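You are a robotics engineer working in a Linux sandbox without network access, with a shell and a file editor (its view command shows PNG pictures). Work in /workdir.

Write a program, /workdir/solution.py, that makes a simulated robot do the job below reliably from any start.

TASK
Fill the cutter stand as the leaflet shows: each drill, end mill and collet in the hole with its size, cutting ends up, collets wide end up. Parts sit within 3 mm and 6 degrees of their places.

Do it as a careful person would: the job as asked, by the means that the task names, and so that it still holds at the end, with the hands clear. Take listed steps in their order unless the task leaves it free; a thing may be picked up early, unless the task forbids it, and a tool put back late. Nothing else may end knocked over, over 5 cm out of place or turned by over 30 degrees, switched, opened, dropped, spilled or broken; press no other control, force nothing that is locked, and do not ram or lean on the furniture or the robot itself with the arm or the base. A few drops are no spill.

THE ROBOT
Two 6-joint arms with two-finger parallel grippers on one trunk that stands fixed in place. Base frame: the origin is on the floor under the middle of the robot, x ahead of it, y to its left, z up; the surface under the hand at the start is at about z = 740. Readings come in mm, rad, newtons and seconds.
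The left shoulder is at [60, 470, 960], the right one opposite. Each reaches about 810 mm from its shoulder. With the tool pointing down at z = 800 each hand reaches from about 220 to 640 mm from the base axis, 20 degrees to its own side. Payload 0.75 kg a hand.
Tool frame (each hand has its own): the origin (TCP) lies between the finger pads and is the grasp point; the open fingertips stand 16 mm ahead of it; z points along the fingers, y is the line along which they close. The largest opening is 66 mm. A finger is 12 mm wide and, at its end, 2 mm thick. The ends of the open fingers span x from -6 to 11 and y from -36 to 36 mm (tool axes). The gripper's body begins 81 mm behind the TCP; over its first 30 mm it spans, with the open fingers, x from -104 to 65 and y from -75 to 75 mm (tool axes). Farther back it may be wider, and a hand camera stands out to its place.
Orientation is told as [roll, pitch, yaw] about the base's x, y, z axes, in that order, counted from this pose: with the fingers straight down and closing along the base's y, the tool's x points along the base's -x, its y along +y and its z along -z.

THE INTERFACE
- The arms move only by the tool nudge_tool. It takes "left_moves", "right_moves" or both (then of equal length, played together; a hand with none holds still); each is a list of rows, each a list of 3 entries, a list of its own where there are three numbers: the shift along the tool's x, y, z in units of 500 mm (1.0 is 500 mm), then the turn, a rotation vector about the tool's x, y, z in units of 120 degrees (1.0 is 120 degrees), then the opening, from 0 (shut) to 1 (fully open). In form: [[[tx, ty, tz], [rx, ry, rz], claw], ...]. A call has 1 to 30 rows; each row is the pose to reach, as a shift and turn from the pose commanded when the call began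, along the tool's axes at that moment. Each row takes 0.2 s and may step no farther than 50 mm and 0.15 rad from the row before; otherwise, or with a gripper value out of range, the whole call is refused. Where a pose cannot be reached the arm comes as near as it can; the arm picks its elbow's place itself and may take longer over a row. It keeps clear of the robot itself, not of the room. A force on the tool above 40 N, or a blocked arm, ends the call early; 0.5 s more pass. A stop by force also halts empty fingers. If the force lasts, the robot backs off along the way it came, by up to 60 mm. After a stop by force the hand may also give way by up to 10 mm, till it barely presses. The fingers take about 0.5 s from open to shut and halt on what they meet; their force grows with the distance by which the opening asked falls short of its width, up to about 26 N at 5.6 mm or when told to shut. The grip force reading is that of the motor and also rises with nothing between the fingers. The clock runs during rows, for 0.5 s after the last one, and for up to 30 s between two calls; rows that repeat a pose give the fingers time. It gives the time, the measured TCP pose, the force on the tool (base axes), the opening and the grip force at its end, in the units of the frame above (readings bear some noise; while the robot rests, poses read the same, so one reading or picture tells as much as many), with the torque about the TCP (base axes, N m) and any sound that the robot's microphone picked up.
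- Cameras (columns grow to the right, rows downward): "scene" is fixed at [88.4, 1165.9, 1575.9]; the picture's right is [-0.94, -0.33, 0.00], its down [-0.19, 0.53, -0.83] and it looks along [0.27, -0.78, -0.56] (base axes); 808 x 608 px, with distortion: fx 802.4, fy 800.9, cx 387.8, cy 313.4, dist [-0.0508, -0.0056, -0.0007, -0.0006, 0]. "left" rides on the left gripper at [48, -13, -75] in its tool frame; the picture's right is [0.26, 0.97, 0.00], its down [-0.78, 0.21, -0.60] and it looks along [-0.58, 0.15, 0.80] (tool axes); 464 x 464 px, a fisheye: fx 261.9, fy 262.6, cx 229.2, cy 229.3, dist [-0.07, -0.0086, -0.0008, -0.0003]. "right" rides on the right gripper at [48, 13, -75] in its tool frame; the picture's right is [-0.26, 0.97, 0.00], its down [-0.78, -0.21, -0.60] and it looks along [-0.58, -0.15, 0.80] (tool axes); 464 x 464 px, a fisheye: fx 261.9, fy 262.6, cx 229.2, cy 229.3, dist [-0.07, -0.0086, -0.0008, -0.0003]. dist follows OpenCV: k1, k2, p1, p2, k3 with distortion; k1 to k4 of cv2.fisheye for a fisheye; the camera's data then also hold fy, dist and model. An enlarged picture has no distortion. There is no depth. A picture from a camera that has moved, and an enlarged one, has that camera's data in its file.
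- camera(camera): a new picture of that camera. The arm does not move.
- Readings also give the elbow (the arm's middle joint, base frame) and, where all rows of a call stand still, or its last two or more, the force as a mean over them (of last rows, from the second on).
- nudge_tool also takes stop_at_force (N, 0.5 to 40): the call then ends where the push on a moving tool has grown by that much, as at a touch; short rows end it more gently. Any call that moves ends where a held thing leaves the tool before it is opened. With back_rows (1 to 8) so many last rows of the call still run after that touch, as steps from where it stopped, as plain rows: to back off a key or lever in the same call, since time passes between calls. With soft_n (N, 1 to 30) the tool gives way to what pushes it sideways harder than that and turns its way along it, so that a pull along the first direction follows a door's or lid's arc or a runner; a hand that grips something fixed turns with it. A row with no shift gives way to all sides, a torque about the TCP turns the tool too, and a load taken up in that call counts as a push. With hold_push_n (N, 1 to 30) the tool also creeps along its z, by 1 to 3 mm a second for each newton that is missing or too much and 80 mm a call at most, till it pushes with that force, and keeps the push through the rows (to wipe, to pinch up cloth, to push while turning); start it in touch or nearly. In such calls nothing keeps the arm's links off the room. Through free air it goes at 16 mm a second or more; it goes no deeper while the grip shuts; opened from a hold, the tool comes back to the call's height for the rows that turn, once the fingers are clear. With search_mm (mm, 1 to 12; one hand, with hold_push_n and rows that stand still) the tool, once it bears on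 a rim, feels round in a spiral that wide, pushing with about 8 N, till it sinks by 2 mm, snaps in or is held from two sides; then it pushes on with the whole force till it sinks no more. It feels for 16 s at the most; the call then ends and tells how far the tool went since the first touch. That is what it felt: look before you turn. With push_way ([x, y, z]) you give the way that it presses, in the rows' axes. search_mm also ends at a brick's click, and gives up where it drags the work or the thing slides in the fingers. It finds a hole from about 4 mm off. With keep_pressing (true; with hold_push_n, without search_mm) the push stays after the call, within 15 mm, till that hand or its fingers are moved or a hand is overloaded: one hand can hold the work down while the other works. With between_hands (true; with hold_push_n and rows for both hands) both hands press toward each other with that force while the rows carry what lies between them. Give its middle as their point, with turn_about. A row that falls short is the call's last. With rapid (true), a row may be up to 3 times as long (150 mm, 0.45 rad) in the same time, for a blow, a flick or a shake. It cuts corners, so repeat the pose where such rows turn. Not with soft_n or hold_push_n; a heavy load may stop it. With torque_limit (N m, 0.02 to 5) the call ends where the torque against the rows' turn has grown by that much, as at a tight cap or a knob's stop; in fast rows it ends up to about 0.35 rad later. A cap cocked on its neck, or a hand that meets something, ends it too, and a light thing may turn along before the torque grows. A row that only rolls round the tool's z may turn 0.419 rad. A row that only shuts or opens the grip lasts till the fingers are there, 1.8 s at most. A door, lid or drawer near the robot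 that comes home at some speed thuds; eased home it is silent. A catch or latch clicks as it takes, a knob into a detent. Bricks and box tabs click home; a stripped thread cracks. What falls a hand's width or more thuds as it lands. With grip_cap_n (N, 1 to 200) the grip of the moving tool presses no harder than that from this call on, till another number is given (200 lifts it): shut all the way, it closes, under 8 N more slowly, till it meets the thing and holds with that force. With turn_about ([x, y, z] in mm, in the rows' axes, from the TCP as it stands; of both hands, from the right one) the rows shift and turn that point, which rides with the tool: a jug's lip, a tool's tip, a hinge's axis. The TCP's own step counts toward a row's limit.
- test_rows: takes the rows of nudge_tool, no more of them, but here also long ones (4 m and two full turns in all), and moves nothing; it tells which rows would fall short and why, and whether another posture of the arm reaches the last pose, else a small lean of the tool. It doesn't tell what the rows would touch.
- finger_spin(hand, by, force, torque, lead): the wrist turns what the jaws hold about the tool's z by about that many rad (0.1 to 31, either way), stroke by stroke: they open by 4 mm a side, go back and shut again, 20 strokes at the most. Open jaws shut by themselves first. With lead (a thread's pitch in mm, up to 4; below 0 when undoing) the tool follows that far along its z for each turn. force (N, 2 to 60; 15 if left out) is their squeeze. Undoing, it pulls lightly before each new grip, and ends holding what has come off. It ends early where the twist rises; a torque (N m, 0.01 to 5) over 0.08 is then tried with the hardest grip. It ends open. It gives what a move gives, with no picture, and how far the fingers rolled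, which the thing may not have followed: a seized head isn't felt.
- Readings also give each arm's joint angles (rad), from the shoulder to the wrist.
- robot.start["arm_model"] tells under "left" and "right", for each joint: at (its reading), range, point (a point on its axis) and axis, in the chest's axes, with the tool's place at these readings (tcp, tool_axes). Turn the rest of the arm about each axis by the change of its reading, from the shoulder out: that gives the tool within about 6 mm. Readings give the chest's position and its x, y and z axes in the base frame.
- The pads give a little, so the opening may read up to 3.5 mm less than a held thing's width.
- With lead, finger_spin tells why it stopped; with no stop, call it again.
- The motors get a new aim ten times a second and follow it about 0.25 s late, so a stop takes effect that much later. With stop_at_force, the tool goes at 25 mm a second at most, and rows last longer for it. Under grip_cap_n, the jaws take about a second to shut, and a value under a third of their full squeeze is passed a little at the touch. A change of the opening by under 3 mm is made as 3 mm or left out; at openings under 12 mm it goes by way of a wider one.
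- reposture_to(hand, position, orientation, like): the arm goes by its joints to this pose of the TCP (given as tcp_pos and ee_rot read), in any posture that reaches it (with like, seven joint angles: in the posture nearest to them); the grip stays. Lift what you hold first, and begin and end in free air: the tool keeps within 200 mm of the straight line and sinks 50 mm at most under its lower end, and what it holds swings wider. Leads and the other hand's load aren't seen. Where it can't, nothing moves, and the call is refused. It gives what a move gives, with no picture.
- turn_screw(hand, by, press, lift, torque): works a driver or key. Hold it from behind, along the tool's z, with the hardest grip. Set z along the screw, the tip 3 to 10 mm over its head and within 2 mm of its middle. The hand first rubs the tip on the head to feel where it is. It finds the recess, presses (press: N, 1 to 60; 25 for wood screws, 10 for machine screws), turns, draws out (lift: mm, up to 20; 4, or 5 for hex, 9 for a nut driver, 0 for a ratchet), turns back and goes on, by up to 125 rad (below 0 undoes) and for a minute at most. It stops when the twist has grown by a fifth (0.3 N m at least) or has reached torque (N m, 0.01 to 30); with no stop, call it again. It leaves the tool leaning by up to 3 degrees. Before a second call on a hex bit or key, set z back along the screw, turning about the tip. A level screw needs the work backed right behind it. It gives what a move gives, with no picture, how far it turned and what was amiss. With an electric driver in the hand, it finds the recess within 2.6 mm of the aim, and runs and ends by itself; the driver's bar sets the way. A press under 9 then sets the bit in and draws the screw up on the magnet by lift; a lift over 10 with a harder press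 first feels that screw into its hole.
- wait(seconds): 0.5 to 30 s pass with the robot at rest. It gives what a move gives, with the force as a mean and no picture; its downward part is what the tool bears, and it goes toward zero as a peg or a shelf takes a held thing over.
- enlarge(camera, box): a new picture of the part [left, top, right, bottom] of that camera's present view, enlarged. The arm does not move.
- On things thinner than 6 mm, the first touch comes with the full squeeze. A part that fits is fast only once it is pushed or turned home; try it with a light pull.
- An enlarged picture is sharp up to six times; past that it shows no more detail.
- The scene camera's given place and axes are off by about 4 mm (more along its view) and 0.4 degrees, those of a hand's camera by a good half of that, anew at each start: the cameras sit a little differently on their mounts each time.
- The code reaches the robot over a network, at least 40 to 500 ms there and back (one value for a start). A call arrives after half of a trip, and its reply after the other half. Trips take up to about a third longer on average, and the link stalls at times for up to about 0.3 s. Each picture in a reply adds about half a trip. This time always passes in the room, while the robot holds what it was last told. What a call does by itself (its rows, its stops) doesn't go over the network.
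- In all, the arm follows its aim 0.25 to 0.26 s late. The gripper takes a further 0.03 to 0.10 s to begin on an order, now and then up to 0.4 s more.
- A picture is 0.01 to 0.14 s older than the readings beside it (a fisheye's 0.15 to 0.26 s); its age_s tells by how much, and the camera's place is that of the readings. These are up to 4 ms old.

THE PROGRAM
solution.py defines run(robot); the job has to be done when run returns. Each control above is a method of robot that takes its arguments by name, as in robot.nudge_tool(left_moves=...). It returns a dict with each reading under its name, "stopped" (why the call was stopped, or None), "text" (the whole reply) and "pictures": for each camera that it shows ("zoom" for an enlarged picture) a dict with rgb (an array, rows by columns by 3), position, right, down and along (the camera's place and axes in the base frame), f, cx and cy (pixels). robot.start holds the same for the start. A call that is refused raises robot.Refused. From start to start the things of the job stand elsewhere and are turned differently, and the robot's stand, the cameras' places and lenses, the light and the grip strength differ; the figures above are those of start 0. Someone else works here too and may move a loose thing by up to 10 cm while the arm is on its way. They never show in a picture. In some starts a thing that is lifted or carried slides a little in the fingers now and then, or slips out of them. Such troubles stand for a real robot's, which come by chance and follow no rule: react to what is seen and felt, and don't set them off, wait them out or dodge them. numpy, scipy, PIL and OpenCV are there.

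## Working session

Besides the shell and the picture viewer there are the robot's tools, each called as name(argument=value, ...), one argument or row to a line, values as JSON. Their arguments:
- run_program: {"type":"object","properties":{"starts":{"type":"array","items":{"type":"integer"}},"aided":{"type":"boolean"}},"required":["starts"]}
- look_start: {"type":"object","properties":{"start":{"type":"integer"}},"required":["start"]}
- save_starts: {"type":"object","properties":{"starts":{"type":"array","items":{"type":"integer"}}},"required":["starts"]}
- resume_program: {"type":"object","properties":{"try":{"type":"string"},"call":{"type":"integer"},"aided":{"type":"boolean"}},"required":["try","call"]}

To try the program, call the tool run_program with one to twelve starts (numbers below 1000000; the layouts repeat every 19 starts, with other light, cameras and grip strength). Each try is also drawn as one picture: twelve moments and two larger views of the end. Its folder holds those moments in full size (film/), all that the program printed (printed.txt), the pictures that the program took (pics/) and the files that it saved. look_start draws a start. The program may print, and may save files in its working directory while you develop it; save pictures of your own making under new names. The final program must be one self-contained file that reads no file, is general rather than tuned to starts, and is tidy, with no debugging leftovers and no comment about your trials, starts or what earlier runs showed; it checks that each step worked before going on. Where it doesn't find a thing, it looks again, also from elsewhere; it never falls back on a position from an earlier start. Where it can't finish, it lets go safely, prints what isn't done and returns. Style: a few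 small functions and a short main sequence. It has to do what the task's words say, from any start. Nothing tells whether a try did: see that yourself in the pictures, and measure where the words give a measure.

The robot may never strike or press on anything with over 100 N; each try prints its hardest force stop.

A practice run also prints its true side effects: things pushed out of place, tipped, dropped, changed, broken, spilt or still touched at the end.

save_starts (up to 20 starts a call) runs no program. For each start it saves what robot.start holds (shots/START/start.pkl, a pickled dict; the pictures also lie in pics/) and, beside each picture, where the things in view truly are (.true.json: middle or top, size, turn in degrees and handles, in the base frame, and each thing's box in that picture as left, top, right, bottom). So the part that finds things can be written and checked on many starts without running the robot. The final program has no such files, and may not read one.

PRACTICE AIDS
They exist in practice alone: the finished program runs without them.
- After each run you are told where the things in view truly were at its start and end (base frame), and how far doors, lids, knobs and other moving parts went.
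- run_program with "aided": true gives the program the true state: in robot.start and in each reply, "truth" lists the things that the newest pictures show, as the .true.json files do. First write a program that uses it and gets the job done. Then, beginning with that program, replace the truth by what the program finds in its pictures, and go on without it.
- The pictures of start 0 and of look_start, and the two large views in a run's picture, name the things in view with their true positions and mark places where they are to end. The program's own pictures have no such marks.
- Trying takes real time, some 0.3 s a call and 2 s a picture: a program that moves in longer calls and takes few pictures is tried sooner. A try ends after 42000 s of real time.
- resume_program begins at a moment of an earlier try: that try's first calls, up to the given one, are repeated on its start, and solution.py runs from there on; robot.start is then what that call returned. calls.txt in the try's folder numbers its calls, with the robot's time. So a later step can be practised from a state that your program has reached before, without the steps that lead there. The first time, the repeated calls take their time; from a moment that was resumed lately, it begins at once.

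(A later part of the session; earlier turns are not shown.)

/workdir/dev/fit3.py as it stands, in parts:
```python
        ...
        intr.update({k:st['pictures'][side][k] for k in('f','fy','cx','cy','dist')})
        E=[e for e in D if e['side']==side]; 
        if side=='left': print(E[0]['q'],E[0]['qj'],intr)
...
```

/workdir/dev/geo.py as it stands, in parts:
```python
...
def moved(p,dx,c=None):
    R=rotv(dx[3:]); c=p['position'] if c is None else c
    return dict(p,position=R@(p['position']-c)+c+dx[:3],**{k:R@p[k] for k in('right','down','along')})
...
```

```bash
cd /workdir/dev; sed -i "s/E=\[e for e in D if e\['side'\]==side\]; $/E=[e for e in D if e['side']==side and len(e['P'])>5]/" fit3.py; time python3 fit3.py
```

```text
[-1.275 -1.018  1.804  1.219  0.691 -1.902] [1.274, 0.356, 0.0, 2.0, -1.216, 0.689, 1.899] {'f': 261.9, 'fy': 262.6, 'cx': 229.2, 'cy': 229.3, 'dist': array([-0.07 , -0.009, -0.001, -0.   ]), 'model': 'fisheye', 'position': array([0., 0., 0.]), 'right': [1, 0, 0], 'down': [0, 1, 0], 'along': [0, 0, 1]}
004_start9 left [] rms mm 0.30 mount [ 1.6 -0.2 -6. ] [-0.   0.7  0.2  0.1 -5.5 -0.6]
004_start9 left ['stand'] rms mm 0.22 mount [ 1.4  0.  -5.6] [ 0.9 -1.1 -0.3  0.   0.  -0. ]
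004_start9 left ['stand', 'link'] rms mm 0.21 mount [ 1.3 -0.6 -4.1] [-1.  -1.  -1.1]
004_start9 left ['stand', 'scale'] rms mm 0.22 mount [ 1.4  0.1 -5.6] [-0.7]
004_start9 left ['stand', 'c'] rms mm 0.22 mount [ 1.3 -0.1 -5.6] [-0.2 -0.2]
004_start9 left ['stand', 'play'] rms mm 0.21 mount [ 1.4 -0.  -5.4] [-0.3 -0.1 -0.1 -0.1  0.2  0.3]
004_start9 left ['stand', 'sg'] rms mm 0.22 mount [ 1.3  0.  -5.6] [ 0.  -0.4  0.2  0.2 -0.3  0.1]
004_start9 left ['stand', 'ecc'] rms mm 0.21 mount [ 1.4 -0.4 -4.6] [-1.4  2.6 -1.2 -4.  -0.2 -0.3  2.2  1.6  1.3 -3.8 -1.7 -1.6]
004_start9 left ['stand', 'ecc', 'ecc2'] rms mm 0.21 mount [ 1.4 -0.4 -4.6] [-0.  -0.1 -0.3 -0.7 -0.1 -0.   0.1  0.3  0.  -0.3 -0.  -0.1]
004_start9 right [] rms mm 0.17 mount [-1.3  1.2  0.7] [ 0.   0.4  1.2  1.9 -5.   0.2]
004_start9 right ['stand'] rms mm 0.16 mount [-1.3  1.3  0.6] [ 0.2  0.2 -0.1 -0.   0.   0. ]
004_start9 right ['stand', 'link'] rms mm 0.15 mount [-1.1  1.2  0.9] [-0.1 -0.8 -0.4]
004_start9 right ['stand', 'scale'] rms mm 0.16 mount [-1.3  1.3  0.6] [0.3]
004_start9 right ['stand', 'c'] rms mm 0.16 mount [-1.3  1.2  0.5] [ 0.1 -0.3]
004_start9 right ['stand', 'play'] rms mm 0.14 mount [-1.2  1.4  0.7] [-0.4 -0.  -0.1  0.7 -0.2  0. ]
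004_start9 right ['stand', 'sg'] rms mm 0.16 mount [-1.3  1.3  0.6] [-0.  -0.3  0.2  0.5  0.2 -0.2]
004_start9 right ['stand', 'ecc'] rms mm 0.15 mount [-1.1  1.1  0.8] [ 0.5  1.   0.2  0.2  0.2 -1.1 -1.3  0.2  2.4  1.9  2.9  0.7]
004_start9 right ['stand', 'ecc', 'ecc2'] rms mm 0.15 mount [-1.1  1.   0.8] [-0.1  0.   0.2 -0.1  0.5  0.1 -0.2  0.2  0.   0.4 -0.1  0.2]
[-0.988 -0.375  0.262  0.014  1.571 -1.139] [0.988, 1.002, 0.0, 0.454, -0.014, 1.574, 1.138] {'f': 261.9, 'fy': 262.6, 'cx': 229.2, 'cy': 229.3, 'dist': array([-0.07 , -0.009, -0.001, -0.   ]), 'model': 'fisheye', 'position': array([0., 0., 0.]), 'right': [1, 0, 0], 'down': [0, 1, 0], 'along': [0, 0, 1]}
004_start8 left [] rms mm 0.19 mount [ 1.1 -1.3 -0.9] [ 0.   0.5  1.1 -0.2 -7.2  1.3]
004_start8 left ['stand'] rms mm 0.14 mount [ 1.2 -1.3 -0.7] [ 0.3 -0.1  0.   0.   0.  -0. ]
004_start8 left ['stand', 'link'] rms mm 0.14 mount [ 1.1 -1.2 -0.6] [-0.6 -0.4  0.5]
004_start8 left ['stand', 'scale'] rms mm 0.14 mount [ 1.2 -1.3 -0.7] [0.1]
004_start8 left ['stand', 'c'] rms mm 0.13 mount [ 1.3 -1.1 -0.6] [0.2 0.4]
004_start8 left ['stand', 'play'] rms mm 0.14 mount [ 1.2 -1.2 -0.6] [-0.2  0.  -0.  -0.1  0.3  0. ]
004_start8 left ['stand', 'sg'] rms mm 0.13 mount [ 1.2 -1.3 -0.7] [-0.  -0.  -0.2 -0.5  0.2  0.4]
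004_start8 left ['stand', 'ecc'] rms mm 0.13 mount [ 1.1 -1.3 -0.5] [ 0.9 -0.6 -0.3  1.8 -0.7  0.3  0.  -0.5  2.   1.1 -1.7 -0.6]
004_start8 left ['stand', 'ecc', 'ecc2'] rms mm 0.13 mount [ 1.  -1.3 -0.6] [-0.1  0.1  0.3  0.3 -0.2  0.1  0.  -0.1  0.4  0.2  0.1 -0. ]
004_start8 right [] rms mm 0.15 mount [-0.9  2.6  1. ] [-0.   0.   0.2 -1.5 -3.3 -0.6]
004_start8 right ['stand'] rms mm 0.14 mount [-0.8  2.4  1.4] [-0.   0.2 -0.1  0.   0.  -0. ]
004_start8 right ['stand', 'link'] rms mm 0.14 mount [-0.8  2.1  1.7] [-0.2 -0.2 -0.7]
004_start8 right ['stand', 'scale'] rms mm 0.14 mount [-0.8  2.4  1.3] [0.5]
004_start8 right ['stand', 'c'] rms mm 0.14 mount [-0.8  2.2  1.3] [ 0.1 -0.3]
004_start8 right ['stand', 'play'] rms mm 0.14 mount [-0.8  2.3  1.4] [-0.   0.1  0.  -0.2  0.2  0.2]
004_start8 right ['stand', 'sg'] rms mm 0.14 mount [-0.8  2.4  1.3] [ 0.  -0.1  0.3  0.  -0.4 -0.1]
004_start8 right ['stand', 'ecc'] rms mm 0.14 mount [-0.7  2.2  1.6] [-1.   0.9 -0.3 -1.4 -1.8 -1.3 -1.6 -0.1  0.8  0.5  1.1 -1.8]
004_start8 right ['stand', 'ecc', 'ecc2'] rms mm 0.13 mount [-0.7  2.2  1.6] [-0.3  0.2 -0.1 -0.2  0.   0.1 -0.   0.1  0.2 -0.   0.4  0. ]
real	0m11.210s
user	0m11.720s
sys	0m0.614s
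```

```bash
cd /workdir; mkdir -p src; python3 - <<'EOF'
import json
H=json.load(open('dev/glyphs.json'))
s='GLYPHS = {  # the digits printed on the stand: 28 rows of 20 bits, two to the millimetre\n'
for k,v in H.items(): s+=f'    "{k}": "{v[:70]}"\n         "{v[70:]}",\n'
open('src/15_glyphs.py','w').write(s+'}\n')
EOF
cat > src/20_geometry.py <<'EOF'


# ---------------------------------------------------------------- geometry

EX, EY, EZ = np.eye(3)


def unit(v):
    return v / np.linalg.norm(v, axis=-1, keepdims=True)


def turn(axis, angle=1.0):
    """Rotation matrices for one or many rotation vectors axis * angle."""
    return Rotation.from_rotvec(np.asarray(angle, float)[..., None] * axis).as_matrix()


def turn_of(R):
    return Rotation.from_matrix(R).as_rotvec()


def pose(R, p):
    R, p = np.asarray(R, float), np.asarray(p, float)
    T = np.zeros(np.broadcast_shapes(R.shape[:-2], p.shape[:-1]) + (4, 4))
    T[..., :3, :3], T[..., :3, 3], T[..., 3, 3] = R, p, 1
    return T


def inverse(T):
    return np.linalg.inv(T)


def apply(T, points):
    """Points carried by a pose; many poses give one set of points each."""
    points = np.asarray(points, float)
    if points.ndim == 1:
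        return T[..., :3, :3] @ points + T[..., :3, 3]
    return points @ np.swapaxes(T[..., :3, :3], -1, -2) + T[..., None, :3, 3]


def shifted(T, by):
    return pose(T[..., :3, :3], T[..., :3, 3] + by)


def between(A, B, share):
    """Poses on the straight way from A to B."""
    R = turn(turn_of(B[:3, :3] @ A[:3, :3].T), share) @ A[:3, :3]
    return pose(R, A[:3, 3] + np.asarray(share)[..., None] * (B[:3, 3] - A[:3, 3]))


def facing(yaw, tilt, roll=0.0):
    """Tool axes (degrees): fingers down, rolled, tilted toward the heading yaw."""
    yaw, tilt, roll = np.radians(np.broadcast_arrays(yaw, tilt, roll))
    return turn(EZ, yaw) @ turn(EY, -tilt) @ turn(EZ, roll) @ np.diag([-1.0, 1, -1])


def choices(*ranges):
    return [a.ravel() for a in np.meshgrid(*ranges, indexing="ij")]


# ---------------------------------------------------------------- kinematics
# Joints: waist, shoulder and elbow pitch, forearm roll, wrist bend, tool roll.

TOOL_AXES = np.array([[0, 0, 1], [0, 1, 0], [-1, 0, 0.0]])


def link_axes(q):
    upper = turn(EZ, q[..., 0]) @ turn(EY, q[..., 1])
    fore = upper @ turn(EY, q[..., 2])
    rolled = fore @ turn(EX, q[..., 3])
    return upper, fore, rolled, rolled @ turn(EY, q[..., 4]) @ turn(EX, q[..., 5])


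def forward(links, q):
    """The tool's pose as seen from the shoulder."""
    upper, fore, _, hand = link_axes(q)
    return pose(hand @ TOOL_AXES,
                links[0] * upper[..., 0] + links[1] * fore[..., 0] + links[2] * hand[..., 0])


def backward(links, T):
    """Joint angles, elbow up; a pose out of reach gives a straight elbow."""
    wrist = T[..., :3, 3] - links[2] * T[..., :3, 2]
    far = np.linalg.norm(wrist, axis=-1)
    elbow = np.arccos(np.clip((far**2 - links[0]**2 - links[1]**2) / (2 * links[0] * links[1]), -1, 1))
    waist = np.arctan2(wrist[..., 1], wrist[..., 0])
    shoulder = -np.arcsin(wrist[..., 2] / far) - np.arctan2(
        links[1] * np.sin(elbow), links[0] + links[1] * np.cos(elbow))
    fore = turn(EZ, waist) @ turn(EY, shoulder + elbow)
    W = np.swapaxes(fore, -1, -2) @ T[..., :3, :3] @ TOOL_AXES.T
    return np.stack([waist, shoulder, elbow, np.arctan2(W[..., 1, 0], -W[..., 2, 0]),
                     np.arccos(np.clip(W[..., 0, 0], -1, 1)), np.arctan2(W[..., 0, 1], W[..., 0, 2])], -1)


def weight_torque(q):
    """Roughly what the arm's own weight does to each joint, in N m."""
    upper, fore, rolled, hand = link_axes(q)
    m3 = 0.9 * (90 * hand[..., 0] + 15 * hand[..., 2])
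    m2 = m3 + 420 * fore[..., 0]
    m1 = m2 + 686 * upper[..., 0]
    pairs = [(m1, EZ), (m1, upper[..., 1]), (m2, upper[..., 1]),
             (m3, fore[..., 0]), (m3, rolled[..., 1]), (m3, hand[..., 0])]
    return np.stack([(np.cross(m, -9.81e-3 * EZ) * axis).sum(-1) for m, axis in pairs], -1)


def joint_room(q):
    """How far (rad) the joints stay from their limits and from a straight elbow or wrist."""
    low = np.array([-2.6, -2.9, 0.2, -2.9, 0.25, -2.95])
    high = np.array([2.6, -0.2, 2.8, 2.9, 2.15, 2.95])
    return np.minimum(q - low, high - q).min(-1)
EOF
cat > src/30_pictures.py <<'EOF'


# ---------------------------------------------------------------- pictures

def camera_pose(picture):
    axes = np.array([picture["right"], picture["down"], picture["along"]]).T
    return pose(Rotation.from_matrix(axes).as_matrix(), picture["position"])


class View:
    """A picture with its lens and the place of its camera."""

    def __init__(self, picture, place):
        self.lens, self.place = picture, place
        self.rgb = picture["rgb"].astype(np.float32)
        self.centre = np.array([picture["cx"], picture["cy"]])
        self.focal = np.array([picture["f"], picture.get("fy", picture["f"])])

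    def pixels(self, points):
        return project(self.lens, apply(inverse(self.place), points))

    def rays(self, pixels):
        """Unit directions, in the camera's axes, of a hand camera's pixels."""
        xy = (pixels - self.centre) / self.focal
        if self.lens.get("model") == "fisheye":
            xy = cv2.fisheye.undistortPoints(xy.reshape(-1, 1, 2), np.eye(3), np.array(self.lens["dist"]))
            xy = xy.reshape(pixels.shape)
        return unit(np.concatenate([xy, np.ones_like(xy[..., :1])], -1))

    def sample(self, points, image=None):
        """The picture's values at a 2-d array of points in the room."""
        uv = self.pixels(points).astype(np.float32)
        return cv2.remap(self.rgb if image is None else image, uv[..., 0], uv[..., 1], cv2.INTER_LINEAR)

    def shows(self, points, border=4):
        uv, size = self.pixels(points), np.array(self.rgb.shape[1::-1])
        inside = ((uv > border) & (uv < size - 1 - border)).all(-1)
        if self.lens.get("model") == "fisheye":
            inside &= np.linalg.norm(uv - self.centre, axis=-1) < 0.53 * size[0]
        return inside


def project(lens, points):
    """Pixels of points given in the camera's axes."""
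    xy, depth = points[..., :2], points[..., 2:]
    k = lens.get("dist")
    if lens.get("model") == "fisheye":
        r = np.linalg.norm(xy, axis=-1, keepdims=True) + 1e-9
        a = np.minimum(np.arctan2(r, depth), 1.5)
        xy = xy / r * a * (1 + k[0] * a**2 + k[1] * a**4 + k[2] * a**6 + k[3] * a**8)
    else:
        xy = np.clip(xy / np.maximum(depth, 1e-3), -1.8, 1.8)
        if k is not None:
            r2 = (xy**2).sum(-1, keepdims=True)
            xy = xy * (1 + k[0] * r2 + k[1] * r2**2)
    return xy * [lens["f"], lens.get("fy", lens["f"])] + [lens["cx"], lens["cy"]]


def patch(centre, rows, columns, step):
    """A level grid of points as seen from above: rows run toward -x, columns toward -y."""
    x, y = np.meshgrid((rows / 2 - 0.5 - np.arange(rows)) * step,
                       (columns / 2 - 0.5 - np.arange(columns)) * step, indexing="ij")
    return np.dstack([x, y, 0 * x]) + centre


def vertex(a, b, c):
    """Where the parabola through three evenly spaced values peaks, from the middle one."""
    return np.clip(0.5 * (a - c) / np.minimum(a - 2 * b + c, -1e-9), -1, 1)


def best_match(image, template):
    """The template's shift from the image's middle (pixels, up and left) and its score."""
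    score = np.nan_to_num(cv2.matchTemplate(image, template, cv2.TM_CCOEFF_NORMED))
    i, j = np.unravel_index(score[1:-1, 1:-1].argmax(), np.array(score.shape) - 2) + np.array([1, 1])
    found = np.array([i + vertex(*score[i - 1:i + 2, j]), j + vertex(*score[i, j - 1:j + 2])])
    return (np.array(score.shape) - 1) / 2 - found, score[i, j]


@functools.cache
def label_image(size):
    text = str(size)
    ink = np.zeros((32, 10 + 20 * len(text)), np.float32)
    for i, digit in enumerate(text):
        rows = [f"{int(GLYPHS[digit][k:k + 5], 16):020b}" for k in range(0, 140, 5)]
        left = 5 + 19.2 * i + 0.4 * (len(text) - 1)
        ink += cv2.warpAffine(np.array([list(map(int, r)) for r in rows], np.float32),
                              np.float32([[1, 0, left], [0, 1, 2]]), ink.shape[::-1])
    return cv2.GaussianBlur(1 - ink, (0, 0), 1.0)


def find_labels(view, reach):
    """The stand's size labels, sought within reach (mm): their places and where they appear."""
    red, pairs = np.ascontiguousarray(view.rgb[..., 0]), []
    for (_, size), hole in HOLES.items():
        place, template = hole + LABEL_OFFSET, label_image(size)
        if view.shows(place, 12) and unit(view.place[:3, 3] - place)[2] > 0.3:
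            grid = patch(place, *(np.array(template.shape) + 4 * round(reach)), 0.5)
            shift, score = best_match(view.sample(grid, red), template)
            if score > (0.62 if reach > 8 else 0.78):
                pairs.append((place, place + np.append(shift / 2, 0)))
    if not pairs:
        return np.zeros((0, 3)), np.zeros((0, 3))
    places, seen = np.array(pairs).transpose(1, 0, 2)
    shift = seen - places
    allowed = 0.8 + 0.004 * reach * np.linalg.norm(places[:, None] - places, axis=2)
    agree = np.linalg.norm(shift[:, None] - shift, axis=2) < allowed
    keep = agree[agree.sum(1).argmax()]
    return places[keep], seen[keep]
EOF
cat > src/40_arm.py <<'EOF'


# ---------------------------------------------------------------- an arm

class Trouble(Exception):
    """A step did not work; the part concerned may be tried again."""


# Spread of an arm's errors: shoulder shift and turn, joint zeros, joint flex, camera shift and turn.
ERROR_SPREAD = np.array([20, 20, 5, 0.004, 0.004, 0.05] + [1e-6, 0.02, 0.02, 0.04, 0.04, 0.04]
                        + [1e-6, 0.001, 0.002, 0.006, 0.006, 0.006] + [2.5, 2.5, 3.5, 0.004, 0.004, 0.004])
FRICTION_BAND = np.array([0.006, 0.0115, 0.008, 0.005, 0.004, 0.006])


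class Arm:
    """One arm with its camera. Poses are true ones in the stand's frame, by a model fitted on the labels."""

    def __init__(self, robot, side):
        self.robot, self.side, self.reply = robot, side, robot.start
        self.sign = 1 if side == "left" else -1
        model = robot.start["arm_model"][side]
        points = np.array([model["point"][i] for i in (1, 3, 5)] + [model["tcp"]])
        self.links = np.linalg.norm(np.diff(points, axis=0), axis=1)
        self.shoulder = pose(np.eye(3), points[0] + np.round(robot.start["chest position"]))
        self.mount = inverse(self.read_pose()) @ camera_pose(robot.start["pictures"][side])
        self.base = np.eye(4)
        self.errors = np.zeros(len(ERROR_SPREAD))
        self.sightings, self.tips = [], []
        self.command, self.opening = self.joints(), MAX_OPENING
        self.lag = np.array([0 * FRICTION_BAND, FRICTION_BAND]).T
        self.lag_doubt = np.tile(np.diag([0.006**2, 0.003**2]), (6, 1, 1))
        self.held = None

    # What the readings mean

    def reading(self, name):
        return self.reply[f"{self.side}_{name}"]

    def read_pose(self):
        R = Rotation.from_euler("xyz", self.reading("ee_rot")).as_matrix()
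        return pose(R @ facing(0, 0), self.reading("tcp_pos"))

    def joints(self):
        return backward(self.links, inverse(self.shoulder) @ self.read_pose())

    def root(self, errors):
        return self.base @ self.shoulder @ pose(turn(errors[3:6]), errors[:3])

    def tool(self, q=None, errors=None):
        """Where the tool truly is at these joint readings."""
        q = self.joints() if q is None else q
        e = self.errors if errors is None else errors
        return self.root(e) @ forward(self.links, q + e[6:12] + e[12:18] * weight_torque(q))

    def eye(self, errors=None):
        """The camera's pose in the tool's frame."""
        e = self.errors if errors is None else errors
        return self.mount @ pose(turn(e[21:24]), e[18:21])

    def solve(self, T):
        """The joint readings at which the tool truly has this pose."""
        q = backward(self.links, inverse(self.root(self.errors)) @ T) - self.errors[6:12]
        return q - self.errors[12:18] * weight_torque(q)

    def refit(self):
        """Fit the arm's errors to all labels and fingertips that its camera has seen."""
        q = np.array([s[0] for s in self.sightings])
        which = np.concatenate([[i] * len(s[1]) for i, s in enumerate(self.sightings)])
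        places, rays = (np.vstack([s[k] for s in self.sightings]) for k in (1, 2))

        def misfit(x):
            errors = x * ERROR_SPREAD
            cameras = inverse(self.tool(q, errors) @ self.eye(errors))[which]
            labels = np.cross(rays, apply(cameras, places[:, None])[:, 0]) / 0.5
            tips = [plane @ apply(inverse(self.eye(errors)), point) / 0.15 for point, plane in self.tips]
            seen = np.append(labels, tips)
            return np.append(seen / (1 + seen**2 / 4) ** 0.25, x)

        self.errors = least_squares(misfit, self.errors / ERROR_SPREAD, method="lm", xtol=1e-4).x * ERROR_SPREAD

    # Looking

    def look(self, box=None):
        """A picture from the hand, enlarged if a box of pixels is given."""
        if box is None:
            picture = self.robot.camera(camera=self.side)["pictures"][self.side]
        else:
            picture = self.robot.enlarge(camera=self.side, box=[int(v) for v in box])["pictures"]["zoom"]
        read = camera_pose(picture) @ inverse(self.mount)
        q = backward(self.links, inverse(self.shoulder) @ read)
        view = View(picture, self.tool(q) @ self.eye())
        view.q, view.tool = q, self.tool(q)
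        return view

    def learn(self, view, reaches=(3,), least=3):
        """Improve the model with the labels in a view; tells how many there were."""
        known = list(self.sightings)
        for reach in reaches:
            places, seen = find_labels(view, reach)
            if len(places) < least:
                self.sightings = known
                return 0
            self.sightings = known + [(view.q, places, unit(apply(inverse(view.place), seen)))]
            self.refit()
            view.tool = self.tool(view.q)
            view.place = view.tool @ self.eye()
        return len(places)

    # Moving

    def send(self, commands, **options):
        """Run rows of joint commands; a call that stops early raises Trouble."""
        for first in range(0, len(commands), 30):
            chunk = np.array(commands[first:first + 30])
            steps = inverse(forward(self.links, self.command)) @ forward(self.links, chunk)
            rows = [[(T[:3, 3] / 500).tolist(), (np.degrees(turn_of(T[:3, :3])) / 120).tolist(),
                     float(self.opening / MAX_OPENING)] for T in steps]
            self.reply = self.robot.nudge_tool(**{f"{self.side}_moves": rows}, **options)
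            self.command = chunk[-1]
            if self.reply["stopped"]:
                self.command = self.joints()
                self.lag_doubt[:, 0, 0] += 0.008**2
                raise Trouble(f"the {self.side} arm stopped: {self.reply['stopped']}")

    def follow(self, path, rest=2, learn=True):
        """Bring the joint readings along a path, leading each joint by what its friction holds back."""
        start = here = self.joints()
        lag, way, commands = here - self.command, np.zeros(6), []
        self.lag_doubt[:, 0, 0] += (0.004 * np.abs(path[-1] - start).max()) ** 2 + 0.0003**2
        for q in path:
            moves = np.abs(q - here) > 0.0003
            way = np.where(moves, np.sign(q - here), way)
            lag = np.where(moves, self.lag[:, 0] - way * self.lag[:, 1], lag)
            if not commands:
                commands.append(here - lag)
            here = np.where(moves, q, here)
            commands.append(here - lag)
        self.send(self.in_small_steps(commands) + [commands[-1]] * rest)
        if learn:
            self.learn_lag(way, self.joints() - start, here - start)

    def in_small_steps(self, commands):
        rows = [self.command]
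        for q in commands:
            step = inverse(forward(self.links, rows[-1])) @ forward(self.links, q)
            count = max(np.linalg.norm(step[:3, 3]) / 42, np.linalg.norm(turn_of(step[:3, :3])) / 0.125)
            rows += list(np.linspace(rows[-1], q, int(count) + 2)[1:])
        return rows[1:]

    def learn_lag(self, way, moved, meant):
        """Update the middle and half width of each joint's friction band."""
        lag = self.joints() - self.command
        for j in np.flatnonzero(way):
            h = np.array([1, -way[j]])
            surprise = lag[j] - h @ self.lag[j]
            if abs(moved[j]) > 0.001 or surprise * way[j] < 0:
                gain = self.lag_doubt[j] @ h / (h @ self.lag_doubt[j] @ h + 0.001**2)
                self.lag[j] += gain * surprise
                self.lag_doubt[j] -= np.outer(gain, h @ self.lag_doubt[j])
                self.lag_doubt[j, 1, 1] += 0.0003**2

    def swing(self, T):
        """Go to a pose by the joints, starting and stopping gently."""
        start, end = self.joints(), self.solve(T)
        poses = forward(self.links, np.linspace(start, end, 9))
        length = np.linalg.norm(np.diff(poses[:, :3, 3], axis=0), axis=1).sum()
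        count = int(max(length / 28, np.abs(end - start).max() / 0.09)) + 2
        share = 0.5 - 0.5 * np.cos(np.linspace(0, np.pi, count + 1)[1:])
        self.follow(start + share[:, None] * (end - start))

    def slide(self, T, step=12.0, **options):
        """Go to a pose along a straight line."""
        start = self.tool()
        length = np.linalg.norm(T[:3, 3] - start[:3, 3]) + 150 * np.linalg.norm(turn_of(T[:3, :3] @ start[:3, :3].T))
        count = int(length / step) + 1
        self.follow(self.solve(between(start, T, np.arange(1, count + 1) / count)), **options)

    def grip(self, opening):
        self.opening = float(np.clip(opening, 0, MAX_OPENING))
        self.send([self.command] * 4)
EOF
cat > src/10_head.py <<'EOF'
"""Fill the cutter stand: drills, then end mills, then collets, as the leaflet shows."""
import functools

import cv2
import numpy as np
from scipy.optimize import least_squares
from scipy.spatial.transform import Rotation

MAX_OPENING = 66.0
DRILL, MILL, COLLET = "drill", "end mill", "collet"
HOLES = {**{(DRILL, 6 + i): np.array([57.0, 111 - 37 * i, 50]) for i in range(7)},
         **{(MILL, 6 + 2 * i): np.array([7.0, 105 - 42 * i, 36]) for i in range(6)},
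         **{(COLLET, 6 + 2 * i): np.array([-43.0, 105 - 42 * i, 22]) for i in range(6)}}
LABEL_OFFSET = np.array([-23.0, 0, 0])
EOF
cat > dev/build.py <<'EOF'
import glob
open('/workdir/dev/core.py','w').write(''.join(open(f).read() for f in sorted(glob.glob('/workdir/src/*.py'))))
EOF
cat > dev/rec.py <<'EOF'
"""Development only: records every call of a run."""
import pickle, time, numpy as np
class Rec:
    def __init__(s,robot): s._r=robot; s.start=robot.start; s.Refused=robot.Refused; s.calls=[]; s.notes=[]
    def __getattr__(s,name):
        def f(**kw):
            r=getattr(s._r,name)(**kw); s.calls.append((name,kw,r)); return r
        return f
    def note(s,tag,**kw): s.notes.append(dict(kw,tag=tag,call=len(s.calls)))
    def save(s): pickle.dump(dict(start=s.start,calls=s.calls,notes=s.notes),open('log.pkl','wb'))
def stand_of(truth):
    return np.array([t for t in truth if t['name']=='twelve millimetre end mill'][0]['centre'])*[1,1,0]+[-39,183,754]
EOF
python3 dev/build.py
cat > solution.py <<'EOF'
import sys; sys.path.insert(0,'/workdir/dev')
from core import *
from rec import *
np.set_printoptions(precision=2,suppress=True,linewidth=170)
def run(robot):
    robot=Rec(robot); out=open('out.txt','w')
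    try: main(robot,lambda *a:print(*a,file=out,flush=True))
    finally: robot.save()
def calibrate(A,say,n=8):
    yaw,tilt,roll,ty,h=choices(np.arange(-70,71,20),[-20,0,20,40],[-30,0,30],[-70,0,70],[120,180])
    R=facing(yaw,tilt,roll); d=R@np.array([0.05,0,1]); d[:,2]=np.minimum(d[:,2],-.3)
    T=pose(R,np.c_[0*ty-20,ty,0*ty+36]+d/d[:,2:]*h[:,None]); q=A.solve(T)
    ok=(joint_room(q)>.15)&(T[:,0,3]<20)&(np.abs(q[:,3])<1.7)&(np.abs(q[:,5])<2.2); T,q=T[ok],q[ok]
    k=np.argmin(np.abs(tilt[ok]-10)+np.abs(roll[ok])+np.abs(yaw[ok])*.3+np.abs(ty[ok])*.1-h[ok]*.2); used=[k]
    for i in range(n-1): used.append(np.linalg.norm((q[:,None]-q[used])*[2,2,1,1,1,.7],axis=2).min(1).argmax())
    for i,k in enumerate(used):
        A.swing(T[k]); v=A.look(); p,s=find_labels(v,25 if i<3 else 6); say(A.side,i,len(p),np.median(s-p,0) if len(p) else '',A.learn(v,(25,6,2) if i<3 else (6,2),4),A.errors[18:21],(A.tool()-T[k])[:3,3])
def main(robot,say):
    S=stand_of(robot.start['truth']); L,R=Arm(robot,'left'),Arm(robot,'right')
    for A in(L,R):
        A.base=pose(np.eye(3),-S+[6,-5,2]); A.park=A.base@pose(facing(0,0),[330,470*A.sign,1050]); A.swing(A.park)
    def shot(A,T,tag):
        if joint_room(A.solve(T))<0: return say('far',tag)
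        A.swing(T); v=A.look(); n=A.learn(v); robot.note(tag,pic=v.lens,place=v.place)
        v=A.look([112,20,352,260]); robot.note(tag,pic=v.lens,place=v.place)
    calibrate(R,say)
    for p,t in (((40,-240,110),0),((40,-330,110),0),((-10,-280,90),30),((-90,-270,120),0),((-90,-380,200),10),((0,-150,160),45)): shot(R,pose(facing(0,t),p),'mill')
    R.swing(R.park); calibrate(L,say)
    for p,t in (((-10,230,130),0),((-10,340,130),0),((-70,290,100),30),((20,200,160),45),((-30,400,200),0)): shot(L,pose(facing(0,t),p),'drill')
    rng=np.random.default_rng(0)
    for i in range(6):
        T=pose(facing(-15,55),[57,rng.uniform(-100,100),120]); L.swing(shifted(T,[0,0,15])); say('swing',(L.tool()-T)[:3,3],L.solve(T),(L.lag.T*1000).round(1).tolist())
        for k,dz in enumerate((5,5,5,2,0,-3,-6,-16,-26)):
            G=shifted(T,[0,0,dz]); L.slide(G,step=4,rest=1); say('  ',dz,(L.tool()-G)[:3,3],np.degrees(turn_of(L.tool()[:3,:3]@G[:3,:3].T)),((L.joints()-L.solve(G))*1000).round(1),L.reading('wrist_force'))
    for A in(L,R): robot.note('cal',side=A.side,errors=A.errors,base=A.base,mount=A.mount)
EOF
```

```text
(no output)
```

run_program(
  starts=[9],
  aided=true,
)

```text
start 9: the program ran to its end; ended at 269 s after 134 calls; force stops 0; side effects: none; picture: runs/006_start9/film.png
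truly, at the start (base frame, mm): six millimetre collet middle [280.0, -310.0, 771.0], turned -90.0 degrees; eight millimetre collet middle [345.0, -245.0, 771.0], turned -90.0 degrees; ten millimetre collet middle [280.0, -180.0, 771.0], turned -90.0 degrees; twelve millimetre collet middle [539.0, -259.0, 771.0], turned -30.0 degrees; fourteen millimetre collet middle [325.0, -138.0, 771.0], turned -109.0 degrees; sixteen millimetre collet middle [267.0, -120.0, 771.0], turned 152.0 degrees; six millimetre end mill middle [448.0, -193.0, 770.0], turned -90.0 degrees; eight millimetre end mill middle [448.0, -353.0, 772.0], turned -90.0 degrees; ten millimetre end mill middle [448.0, -273.0, 773.0], turned -90.0 degrees; twelve millimetre end mill middle [448.0, -153.0, 774.0], turned -90.0 degrees; fourteen millimetre end mill middle [448.0, -313.0, 776.0], turned -90.0 degrees; sixteen millimetre end mill middle [448.0, -233.0, 777.0], turned -90.0 degrees; six millimetre jobber drill middle [364.0, 383.0, 770.0], turned -90.0 degrees; seven millimetre jobber drill middle [369.0, 243.0, 771.0], turned -90.0 degrees; eight millimetre jobber drill middle [372.0, 313.0, 772.0], turned -90.0 degrees; nine millimetre jobber drill middle [374.0, 418.0, 772.0], turned -90.0 degrees
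truly, at the end (base frame, mm): six millimetre collet middle [280.0, -310.0, 771.0], turned -90.0 degrees; eight millimetre collet middle [345.0, -245.0, 771.0], turned -90.0 degrees; ten millimetre collet middle [280.0, -180.0, 771.0], turned -90.0 degrees; twelve millimetre collet middle [539.0, -259.0, 771.0], turned -30.0 degrees; fourteen millimetre collet middle [325.0, -138.0, 771.0], turned -109.0 degrees; sixteen millimetre collet middle [267.0, -120.0, 771.0], turned 152.0 degrees; six millimetre end mill middle [448.0, -193.0, 770.0], turned -90.0 degrees; eight millimetre end mill middle [448.0, -353.0, 772.0], turned -90.0 degrees; ten millimetre end mill middle [448.0, -273.0, 773.0], turned -90.0 degrees; twelve millimetre end mill middle [448.0, -153.0, 774.0], turned -90.0 degrees; fourteen millimetre end mill middle [448.0, -313.0, 776.0], turned -90.0 degrees; sixteen millimetre end mill middle [448.0, -233.0, 777.0], turned -90.0 degrees; six millimetre jobber drill middle [364.0, 383.0, 770.0], turned -90.0 degrees; seven millimetre jobber drill middle [369.0, 243.0, 771.0], turned -90.0 degrees; eight millimetre jobber drill middle [372.0, 313.0, 772.0], turned -90.0 degrees; nine millimetre jobber drill middle [374.0, 418.0, 772.0], turned -90.0 degrees
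```

```bash
cd /workdir; cat runs/006*/out.txt
```

```text
right 0 18 [ 8.75 -8.8   0.  ] 9 [-0.04 -0.14  0.17] [-6.28  7.22 -7.72]
right 1 15 [ 0.92 -5.88  0.  ] 5 [-0.13  0.29  2.19] [-2.38  2.78  3.19]
right 2 18 [3.92 2.02 0.  ] 7 [-1.32  0.85  2.89] [-3.09 -5.29 -2.84]
right 3 13 [0.37 1.61 0.  ] 14 [-2.18  2.35  0.92] [ 0.71  2.63 -1.62]
right 4 10 [ 0.03 -0.26  0.  ] 10 [-2.14  2.66  1.05] [-2.08  3.8  -1.83]
right 5 14 [ 0.11 -0.2   0.  ] 15 [-2.32  2.4   1.56] [1.4  1.9  1.52]
right 6 11 [-0.03 -0.15  0.  ] 11 [-2.33  2.58  1.4 ] [-1.61 -0.97 -6.34]
right 7 6 [0.05 0.13 0.  ] 6 [-2.34  2.56  1.47] [ 1.08 -3.6   1.95]
left 0 17 [15.9  -0.24  0.  ] 8 [ 0.11 -0.12 -0.26] [-11.72   3.37   0.5 ]
left 1 11 [-3.81 -7.18  0.  ] 0 [-0.73 -0.88 -2.51] [3.7  2.86 2.14]
left 2 15 [ 1.77 -0.68  0.  ] 0 [ 0.42  0.56 -2.43] [-0.31 -2.51  0.39]
left 3 10 [ 0.56 -1.28  0.  ] 10 [-0.07 -0.73 -2.27] [-1.95  0.68 -0.08]
left 4 7 [2.82 1.55 0.  ] 7 [ 0.32 -0.12 -4.15] [ 1.78  0.6  -5.51]
left 5 10 [-0.34  0.28  0.  ] 10 [ 0.16  0.01 -5.  ] [ 1.21 -3.33 -0.85]
left 6 8 [-0.16  0.42  0.  ] 9 [ 0.05 -0.17 -5.03] [-0.04  0.56  0.88]
left 7 3 [-0.21 -0.2   0.  ] 0 [ 0.05 -0.17 -5.03] [ 0.76 -0.4  -0.54]
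swing [ 3.96 -0.64 21.63] [-1.   -0.78  1.47  1.51  0.58 -1.88] [[2.4, -1.1, -3.3, -0.1, -2.2, 7.1], [4.7, 6.7, 5.7, 1.8, -0.4, 3.4]]
   5 [-0.01  1.29 -1.25] [ 0.21 -0.25  0.29] [ -1.2   2.5   2.9   9.4   7.8 -10.6] [1.0, 1.4, 3.4]
   5 [-1.26  0.67 -2.89] [-0.01  0.44  0.47] [ -2.    3.7   0.1 -11.2   4.   -0.3] [-2.7, 0.8, -3.6]
   5 [-0.73 -0.24 -2.37] [0.3  0.31 0.  ] [ -1.3   4.3  -2.7 -10.8   0.9  10.5] [-0.2, -2.4, -2.6]
   2 [-0.5  -0.51  0.14] [0.09 0.27 0.02] [ -0.9  -0.3  -3.4 -14.8  -0.1  14. ] [-0.6, 0.7, 3.2]
   0 [-0.39 -0.24  0.22] [0.06 0.16 0.09] [ -1.   -0.4  -2.3 -10.7   1.5   9.1] [-0.9, -0.6, 4.0]
   -3 [ 0.58 -0.35  1.36] [-0.16  0.04 -0.29] [ 2.6 -3.2  0.3  0.6 -7.2  3.1] [-1.1, -1.2, 2.9]
   -6 [-1.11 -0.78 -0.25] [-0.1   0.15 -0.27] [-0.9 -1.4  2.3  0.8 -4.9 -0.9] [1.3, 0.8, 3.6]
   -16 [ 0.15 -0.19  0.2 ] [-0.08 -0.21 -0.06] [-0.2  0.4  1.3 10.   0.7 -9.2] [-3.7, 5.0, 3.5]
   -26 [ 0.16  0.09 -1.09] [ 0.15 -0.06  0.06] [-0.4  3.3 -1.5  1.   2.6 -0.3] [-4.6, 6.8, 3.5]
swing [-0.15  0.35 13.74] [-1.08 -0.61  1.12  1.27  0.69 -1.63] [[-0.7, 4.8, -2.9, -2.0, 4.1, 5.0], [5.3, 9.0, 5.6, 3.2, 1.7, 6.6]]
   5 [-0.15  0.22 -0.  ] [0.25 0.18 0.1 ] [ -0.3   0.6  -3.7 -10.7   4.5  11.7] [-1.9, 2.9, 3.7]
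   5 [ 0.72 -0.84  0.43] [-0.22  0.05 -0.11] [ 1.4  1.  -3.5 -2.  -4.   1.7] [4.0, -8.1, -3.3]
   5 [ 0.72  0.94 -0.71] [-0.09 -0.18 -0.03] [  1.8  -0.5   5.8  12.   -3.9 -11.7] [6.5, -9.6, -3.0]
   2 [0.6  0.84 0.79] [ 0.02 -0.09  0.06] [ 1.2 -2.1  2.1  2.4  0.4 -1.2] [-5.0, 10.1, 2.1]
   0 [ 0.56 -0.6  -0.1 ] [-0.45 -0.1   0.11] [  0.5   1.7  -0.7   7.5  -2.9 -13.1] [-6.8, 10.6, 2.9]
   -3 [ 0.01  0.74 -0.74] [ 0.37 -0.17 -0.02] [-0.5  1.   1.6  4.4  3.3  0.8] [1.3, -0.7, 3.2]
   -6 [ 1.21 -0.7   1.81] [-0.29 -0.3  -0.22] [ 1.8 -1.5 -0.   9.4 -5.4 -6.1] [-5.1, 5.1, 4.0]
   -16 [0.6  0.14 0.03] [ 0.06 -0.07 -0.25] [ 1.8 -0.7  1.9  3.7 -4.5  0.9] [1.5, -1.7, 3.8]
   -26 [ 0.35  0.43 -0.69] [0.12 0.29 0.27] [  0.7   2.2  -5.3 -13.6   3.6  10.9] [-3.9, 9.1, 4.1]
swing [-1.4  -0.37 12.06] [-1.12 -0.46  0.84  1.12  0.78 -1.46] [[-0.5, 8.6, -5.5, -0.7, 5.2, 4.3], [5.7, 8.7, 4.4, 3.8, -0.8, 6.7]]
   5 [0.85 0.16 1.44] [ 0.09 -0.19  0.34] [-0.4  2.4 -8.2 -0.2  9.1  2. ] [-0.4, 0.5, 4.0]
   5 [ 0.75  0.48 -0.91] [ 0.05 -0.01  0.09] [ 1.2  2.2 -1.1  1.1  0.4 -0.9] [4.8, -11.8, -0.5]
   5 [-0.49  0.03 -3.14] [ 0.37  0.4  -0.26] [ 0.8  3.7 -1.1 -9.8 -2.3 12.1] [3.7, -5.3, -2.6]
   2 [-0.23 -0.3   0.35] [ 0.14  0.06 -0.38] [ 0.6 -2.3  2.5 -2.8 -4.6  7.8] [0.9, -1.1, 3.5]
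   0 [ 0.2  -0.44 -0.19] [-0.05 -0.11 -0.14] [ 0.2  0.8  0.2  3.5 -3.1 -1.9] [-5.0, 13.6, 2.3]
   -3 [-0.03  0.62 -0.45] [ 0.18 -0.17  0.2 ] [-1.1  1.4  0.1  5.   5.1 -4. ] [-0.5, 2.8, 3.6]
   -6 [ 0.68  0.52 -0.17] [ 0.04  0.1  -0.07] [ 2.  -0.8  1.1 -2.8 -2.5  3.9] [-1.7, 1.7, 3.3]
   -16 [ 0.52  0.59 -0.7 ] [ 0.13 -0.05  0.  ] [ 0.9  0.9  0.9  2.1 -0.1 -0. ] [-0.6, 2.2, 3.5]
   -26 [0.44 0.51 0.18] [ 0.18 -0.06  0.09] [ 0.3  0.5 -1.5 -0.6  3.3  3.1] [-0.3, 2.0, 3.8]
swing [-0.59  0.38  9.53] [-1.12 -0.45  0.8   1.11  0.79 -1.44] [[1.1, 13.7, -7.8, -4.9, 5.5, 12.9], [5.7, 12.0, 6.2, -0.3, 1.8, 3.7]]
   5 [-0.21 -0.91  0.85] [-0.18  0.2  -0.16] [ 0.4 -0.9 -2.6 -7.4 -2.8  6. ] [-1.3, 3.4, 3.6]
   5 [-0.3  -0.47  0.13] [-0.22  0.09 -0.09] [ 0.1 -1.2  1.6 -1.1 -3.8 -1.9] [1.3, -3.7, 3.0]
   5 [ 0.22 -0.66  0.59] [-0.01 -0.17 -0.12] [-0.3  0.9 -2.1  2.7 -0.9  0.4] [-2.1, 7.5, 2.6]
   2 [-0.31  0.19 -1.53] [0.07 0.   0.18] [-1.1  3.1 -1.   2.1  3.  -4.3] [-2.7, 7.4, 2.8]
   0 [ 0.03 -0.48  0.69] [-0.01 -0.17 -0.15] [-0.3 -0.6  0.4  3.7 -1.8 -0.7] [-1.7, 2.1, 3.7]
   -3 [ 0.36 -0.09  1.17] [-0.17 -0.35 -0.04] [-0.2 -2.   3.7 10.8 -2.5 -9.5] [-0.4, -3.7, 3.5]
   -6 [0.71 0.81 1.04] [ 0.1  -0.19  0.3 ] [-0.   0.1 -2.3  2.7  6.5 -1.5] [-6.5, 13.3, 3.8]
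   -16 [0.29 0.07 1.37] [-0.39 -0.19  0.22] [ -0.3  -2.3   2.6   7.6  -0.2 -12.6] [-0.4, -0.8, 4.3]
   -26 [ 0.34  0.12 -0.91] [0.23 0.18 0.21] [ 0.1  4.9 -9.  -9.4  6.7  9.8] [-7.0, 13.6, 4.6]
swing [-0.84 -0.89 18.27] [-0.95 -0.86  1.6   1.65  0.55 -2.01] [[0.4, 7.1, -8.5, -4.8, 1.4, 1.1], [6.0, 10.9, 2.1, -0.6, 4.4, 1.2]]
   5 [-0.28  1.31  0.71] [ 0.14 -0.01  0.19] [-0.1 -3.4  2.7 -5.4  3.6  4.9] [0.1, -0.4, 4.0]
   5 [-0.62  0.15 -1.35] [ 0.19 -0.04 -0.27] [-0.2  1.2  3.7  9.5 -1.6 -5.3] [-3.2, 3.4, 3.8]
   5 [ 0.09  0.44 -0.14] [ 0.11 -0.08 -0.32] [ 1.9 -1.3  3.7  9.4 -4.  -3.4] [2.6, -3.5, -6.0]
   2 [-0.27  0.85  0.13] [0.32 0.1  0.1 ] [ -0.4  -1.5  -0.1 -12.2   2.8  14.1] [-3.2, 6.5, 2.6]
   0 [-0.    0.23  0.25] [ 0.18 -0.04 -0.25] [ 1.  -1.6  1.7  2.1 -2.4  3.7] [-0.6, -0.3, 3.5]
   -3 [-0.36  0.93 -0.33] [ 0.42  0.3  -0.11] [  1.2  -2.1   0.3 -15.8  -2.5  20.8] [-2.7, 5.7, 4.4]
   -6 [-0.67 -0.52  0.72] [-0.   -0.07  0.02] [-2.4 -1.2  0.  -2.2  2.7  1.1] [1.4, 0.1, 3.9]
   -16 [-0.13 -0.99  0.84] [-0.2  -0.37 -0.37] [ -0.5  -0.8   3.3  22.1  -1.1 -18.2] [-0.1, -1.5, 3.8]
   -26 [ 0.2  -0.79  0.26] [-0.17 -0.14 -0.3 ] [  0.8   0.1   1.   13.7  -3.2 -10.8] [-1.7, 0.8, 5.2]
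swing [ 0.04 -1.34 16.34] [-0.92 -0.89  1.67  1.73  0.53 -2.08] [[0.0, 3.5, -4.2, -1.5, -0.2, 3.2], [5.6, 12.3, 3.5, -0.5, 3.0, 4.3]]
   5 [0.54 0.16 0.09] [-0.03  0.01  0.27] [-0.1  1.3 -2.9 -6.7  3.   3.5] [0.5, -1.6, 4.8]
   5 [ 0.16  0.07 -0.09] [-0.06  0.02  0.06] [ 0.4  0.3 -0.3  0.1 -0.1 -1.3] [5.2, -9.1, -4.6]
   5 [ 0.07 -0.13  0.02] [-0.   -0.01 -0.08] [ 0.4 -0.  -0.   1.6 -1.2 -0.4] [6.7, -6.3, -3.4]
   2 [-0.58  0.99 -1.16] [0.24 0.33 0.07] [  0.5  -0.4   1.  -12.5  -1.5  12.3] [-0.3, 1.3, 4.6]
   0 [-0.2  -0.22  0.82] [-0.01 -0.   -0.1 ] [-0.1 -2.2  0.4 -1.6 -1.4  3.1] [-0.8, 2.5, 4.3]
   -3 [ 0.13  0.28 -0.33] [-0.3  -0.24  0.3 ] [ -1.1   2.    2.   12.9   5.9 -20. ] [0.9, 0.5, 3.1]
   -6 [ 0.05  0.19 -1.06] [ 0.33 -0.08 -0.5 ] [ 1.9  1.2  2.7 12.4 -3.9 -1.7] [-4.3, 1.8, 3.7]
   -16 [-0.53 -0.29  0.29] [ 0.16 -0.05  0.08] [-2.6 -0.1 -1.1 -7.5  4.   7.2] [-2.1, 4.3, 3.5]
   -26 [-0.68 -0.16 -0.37] [ 0.12  0.14 -0.04] [-1.1 -0.3  0.  -6.3 -1.   6.5] [-1.0, -0.2, 3.8]
```

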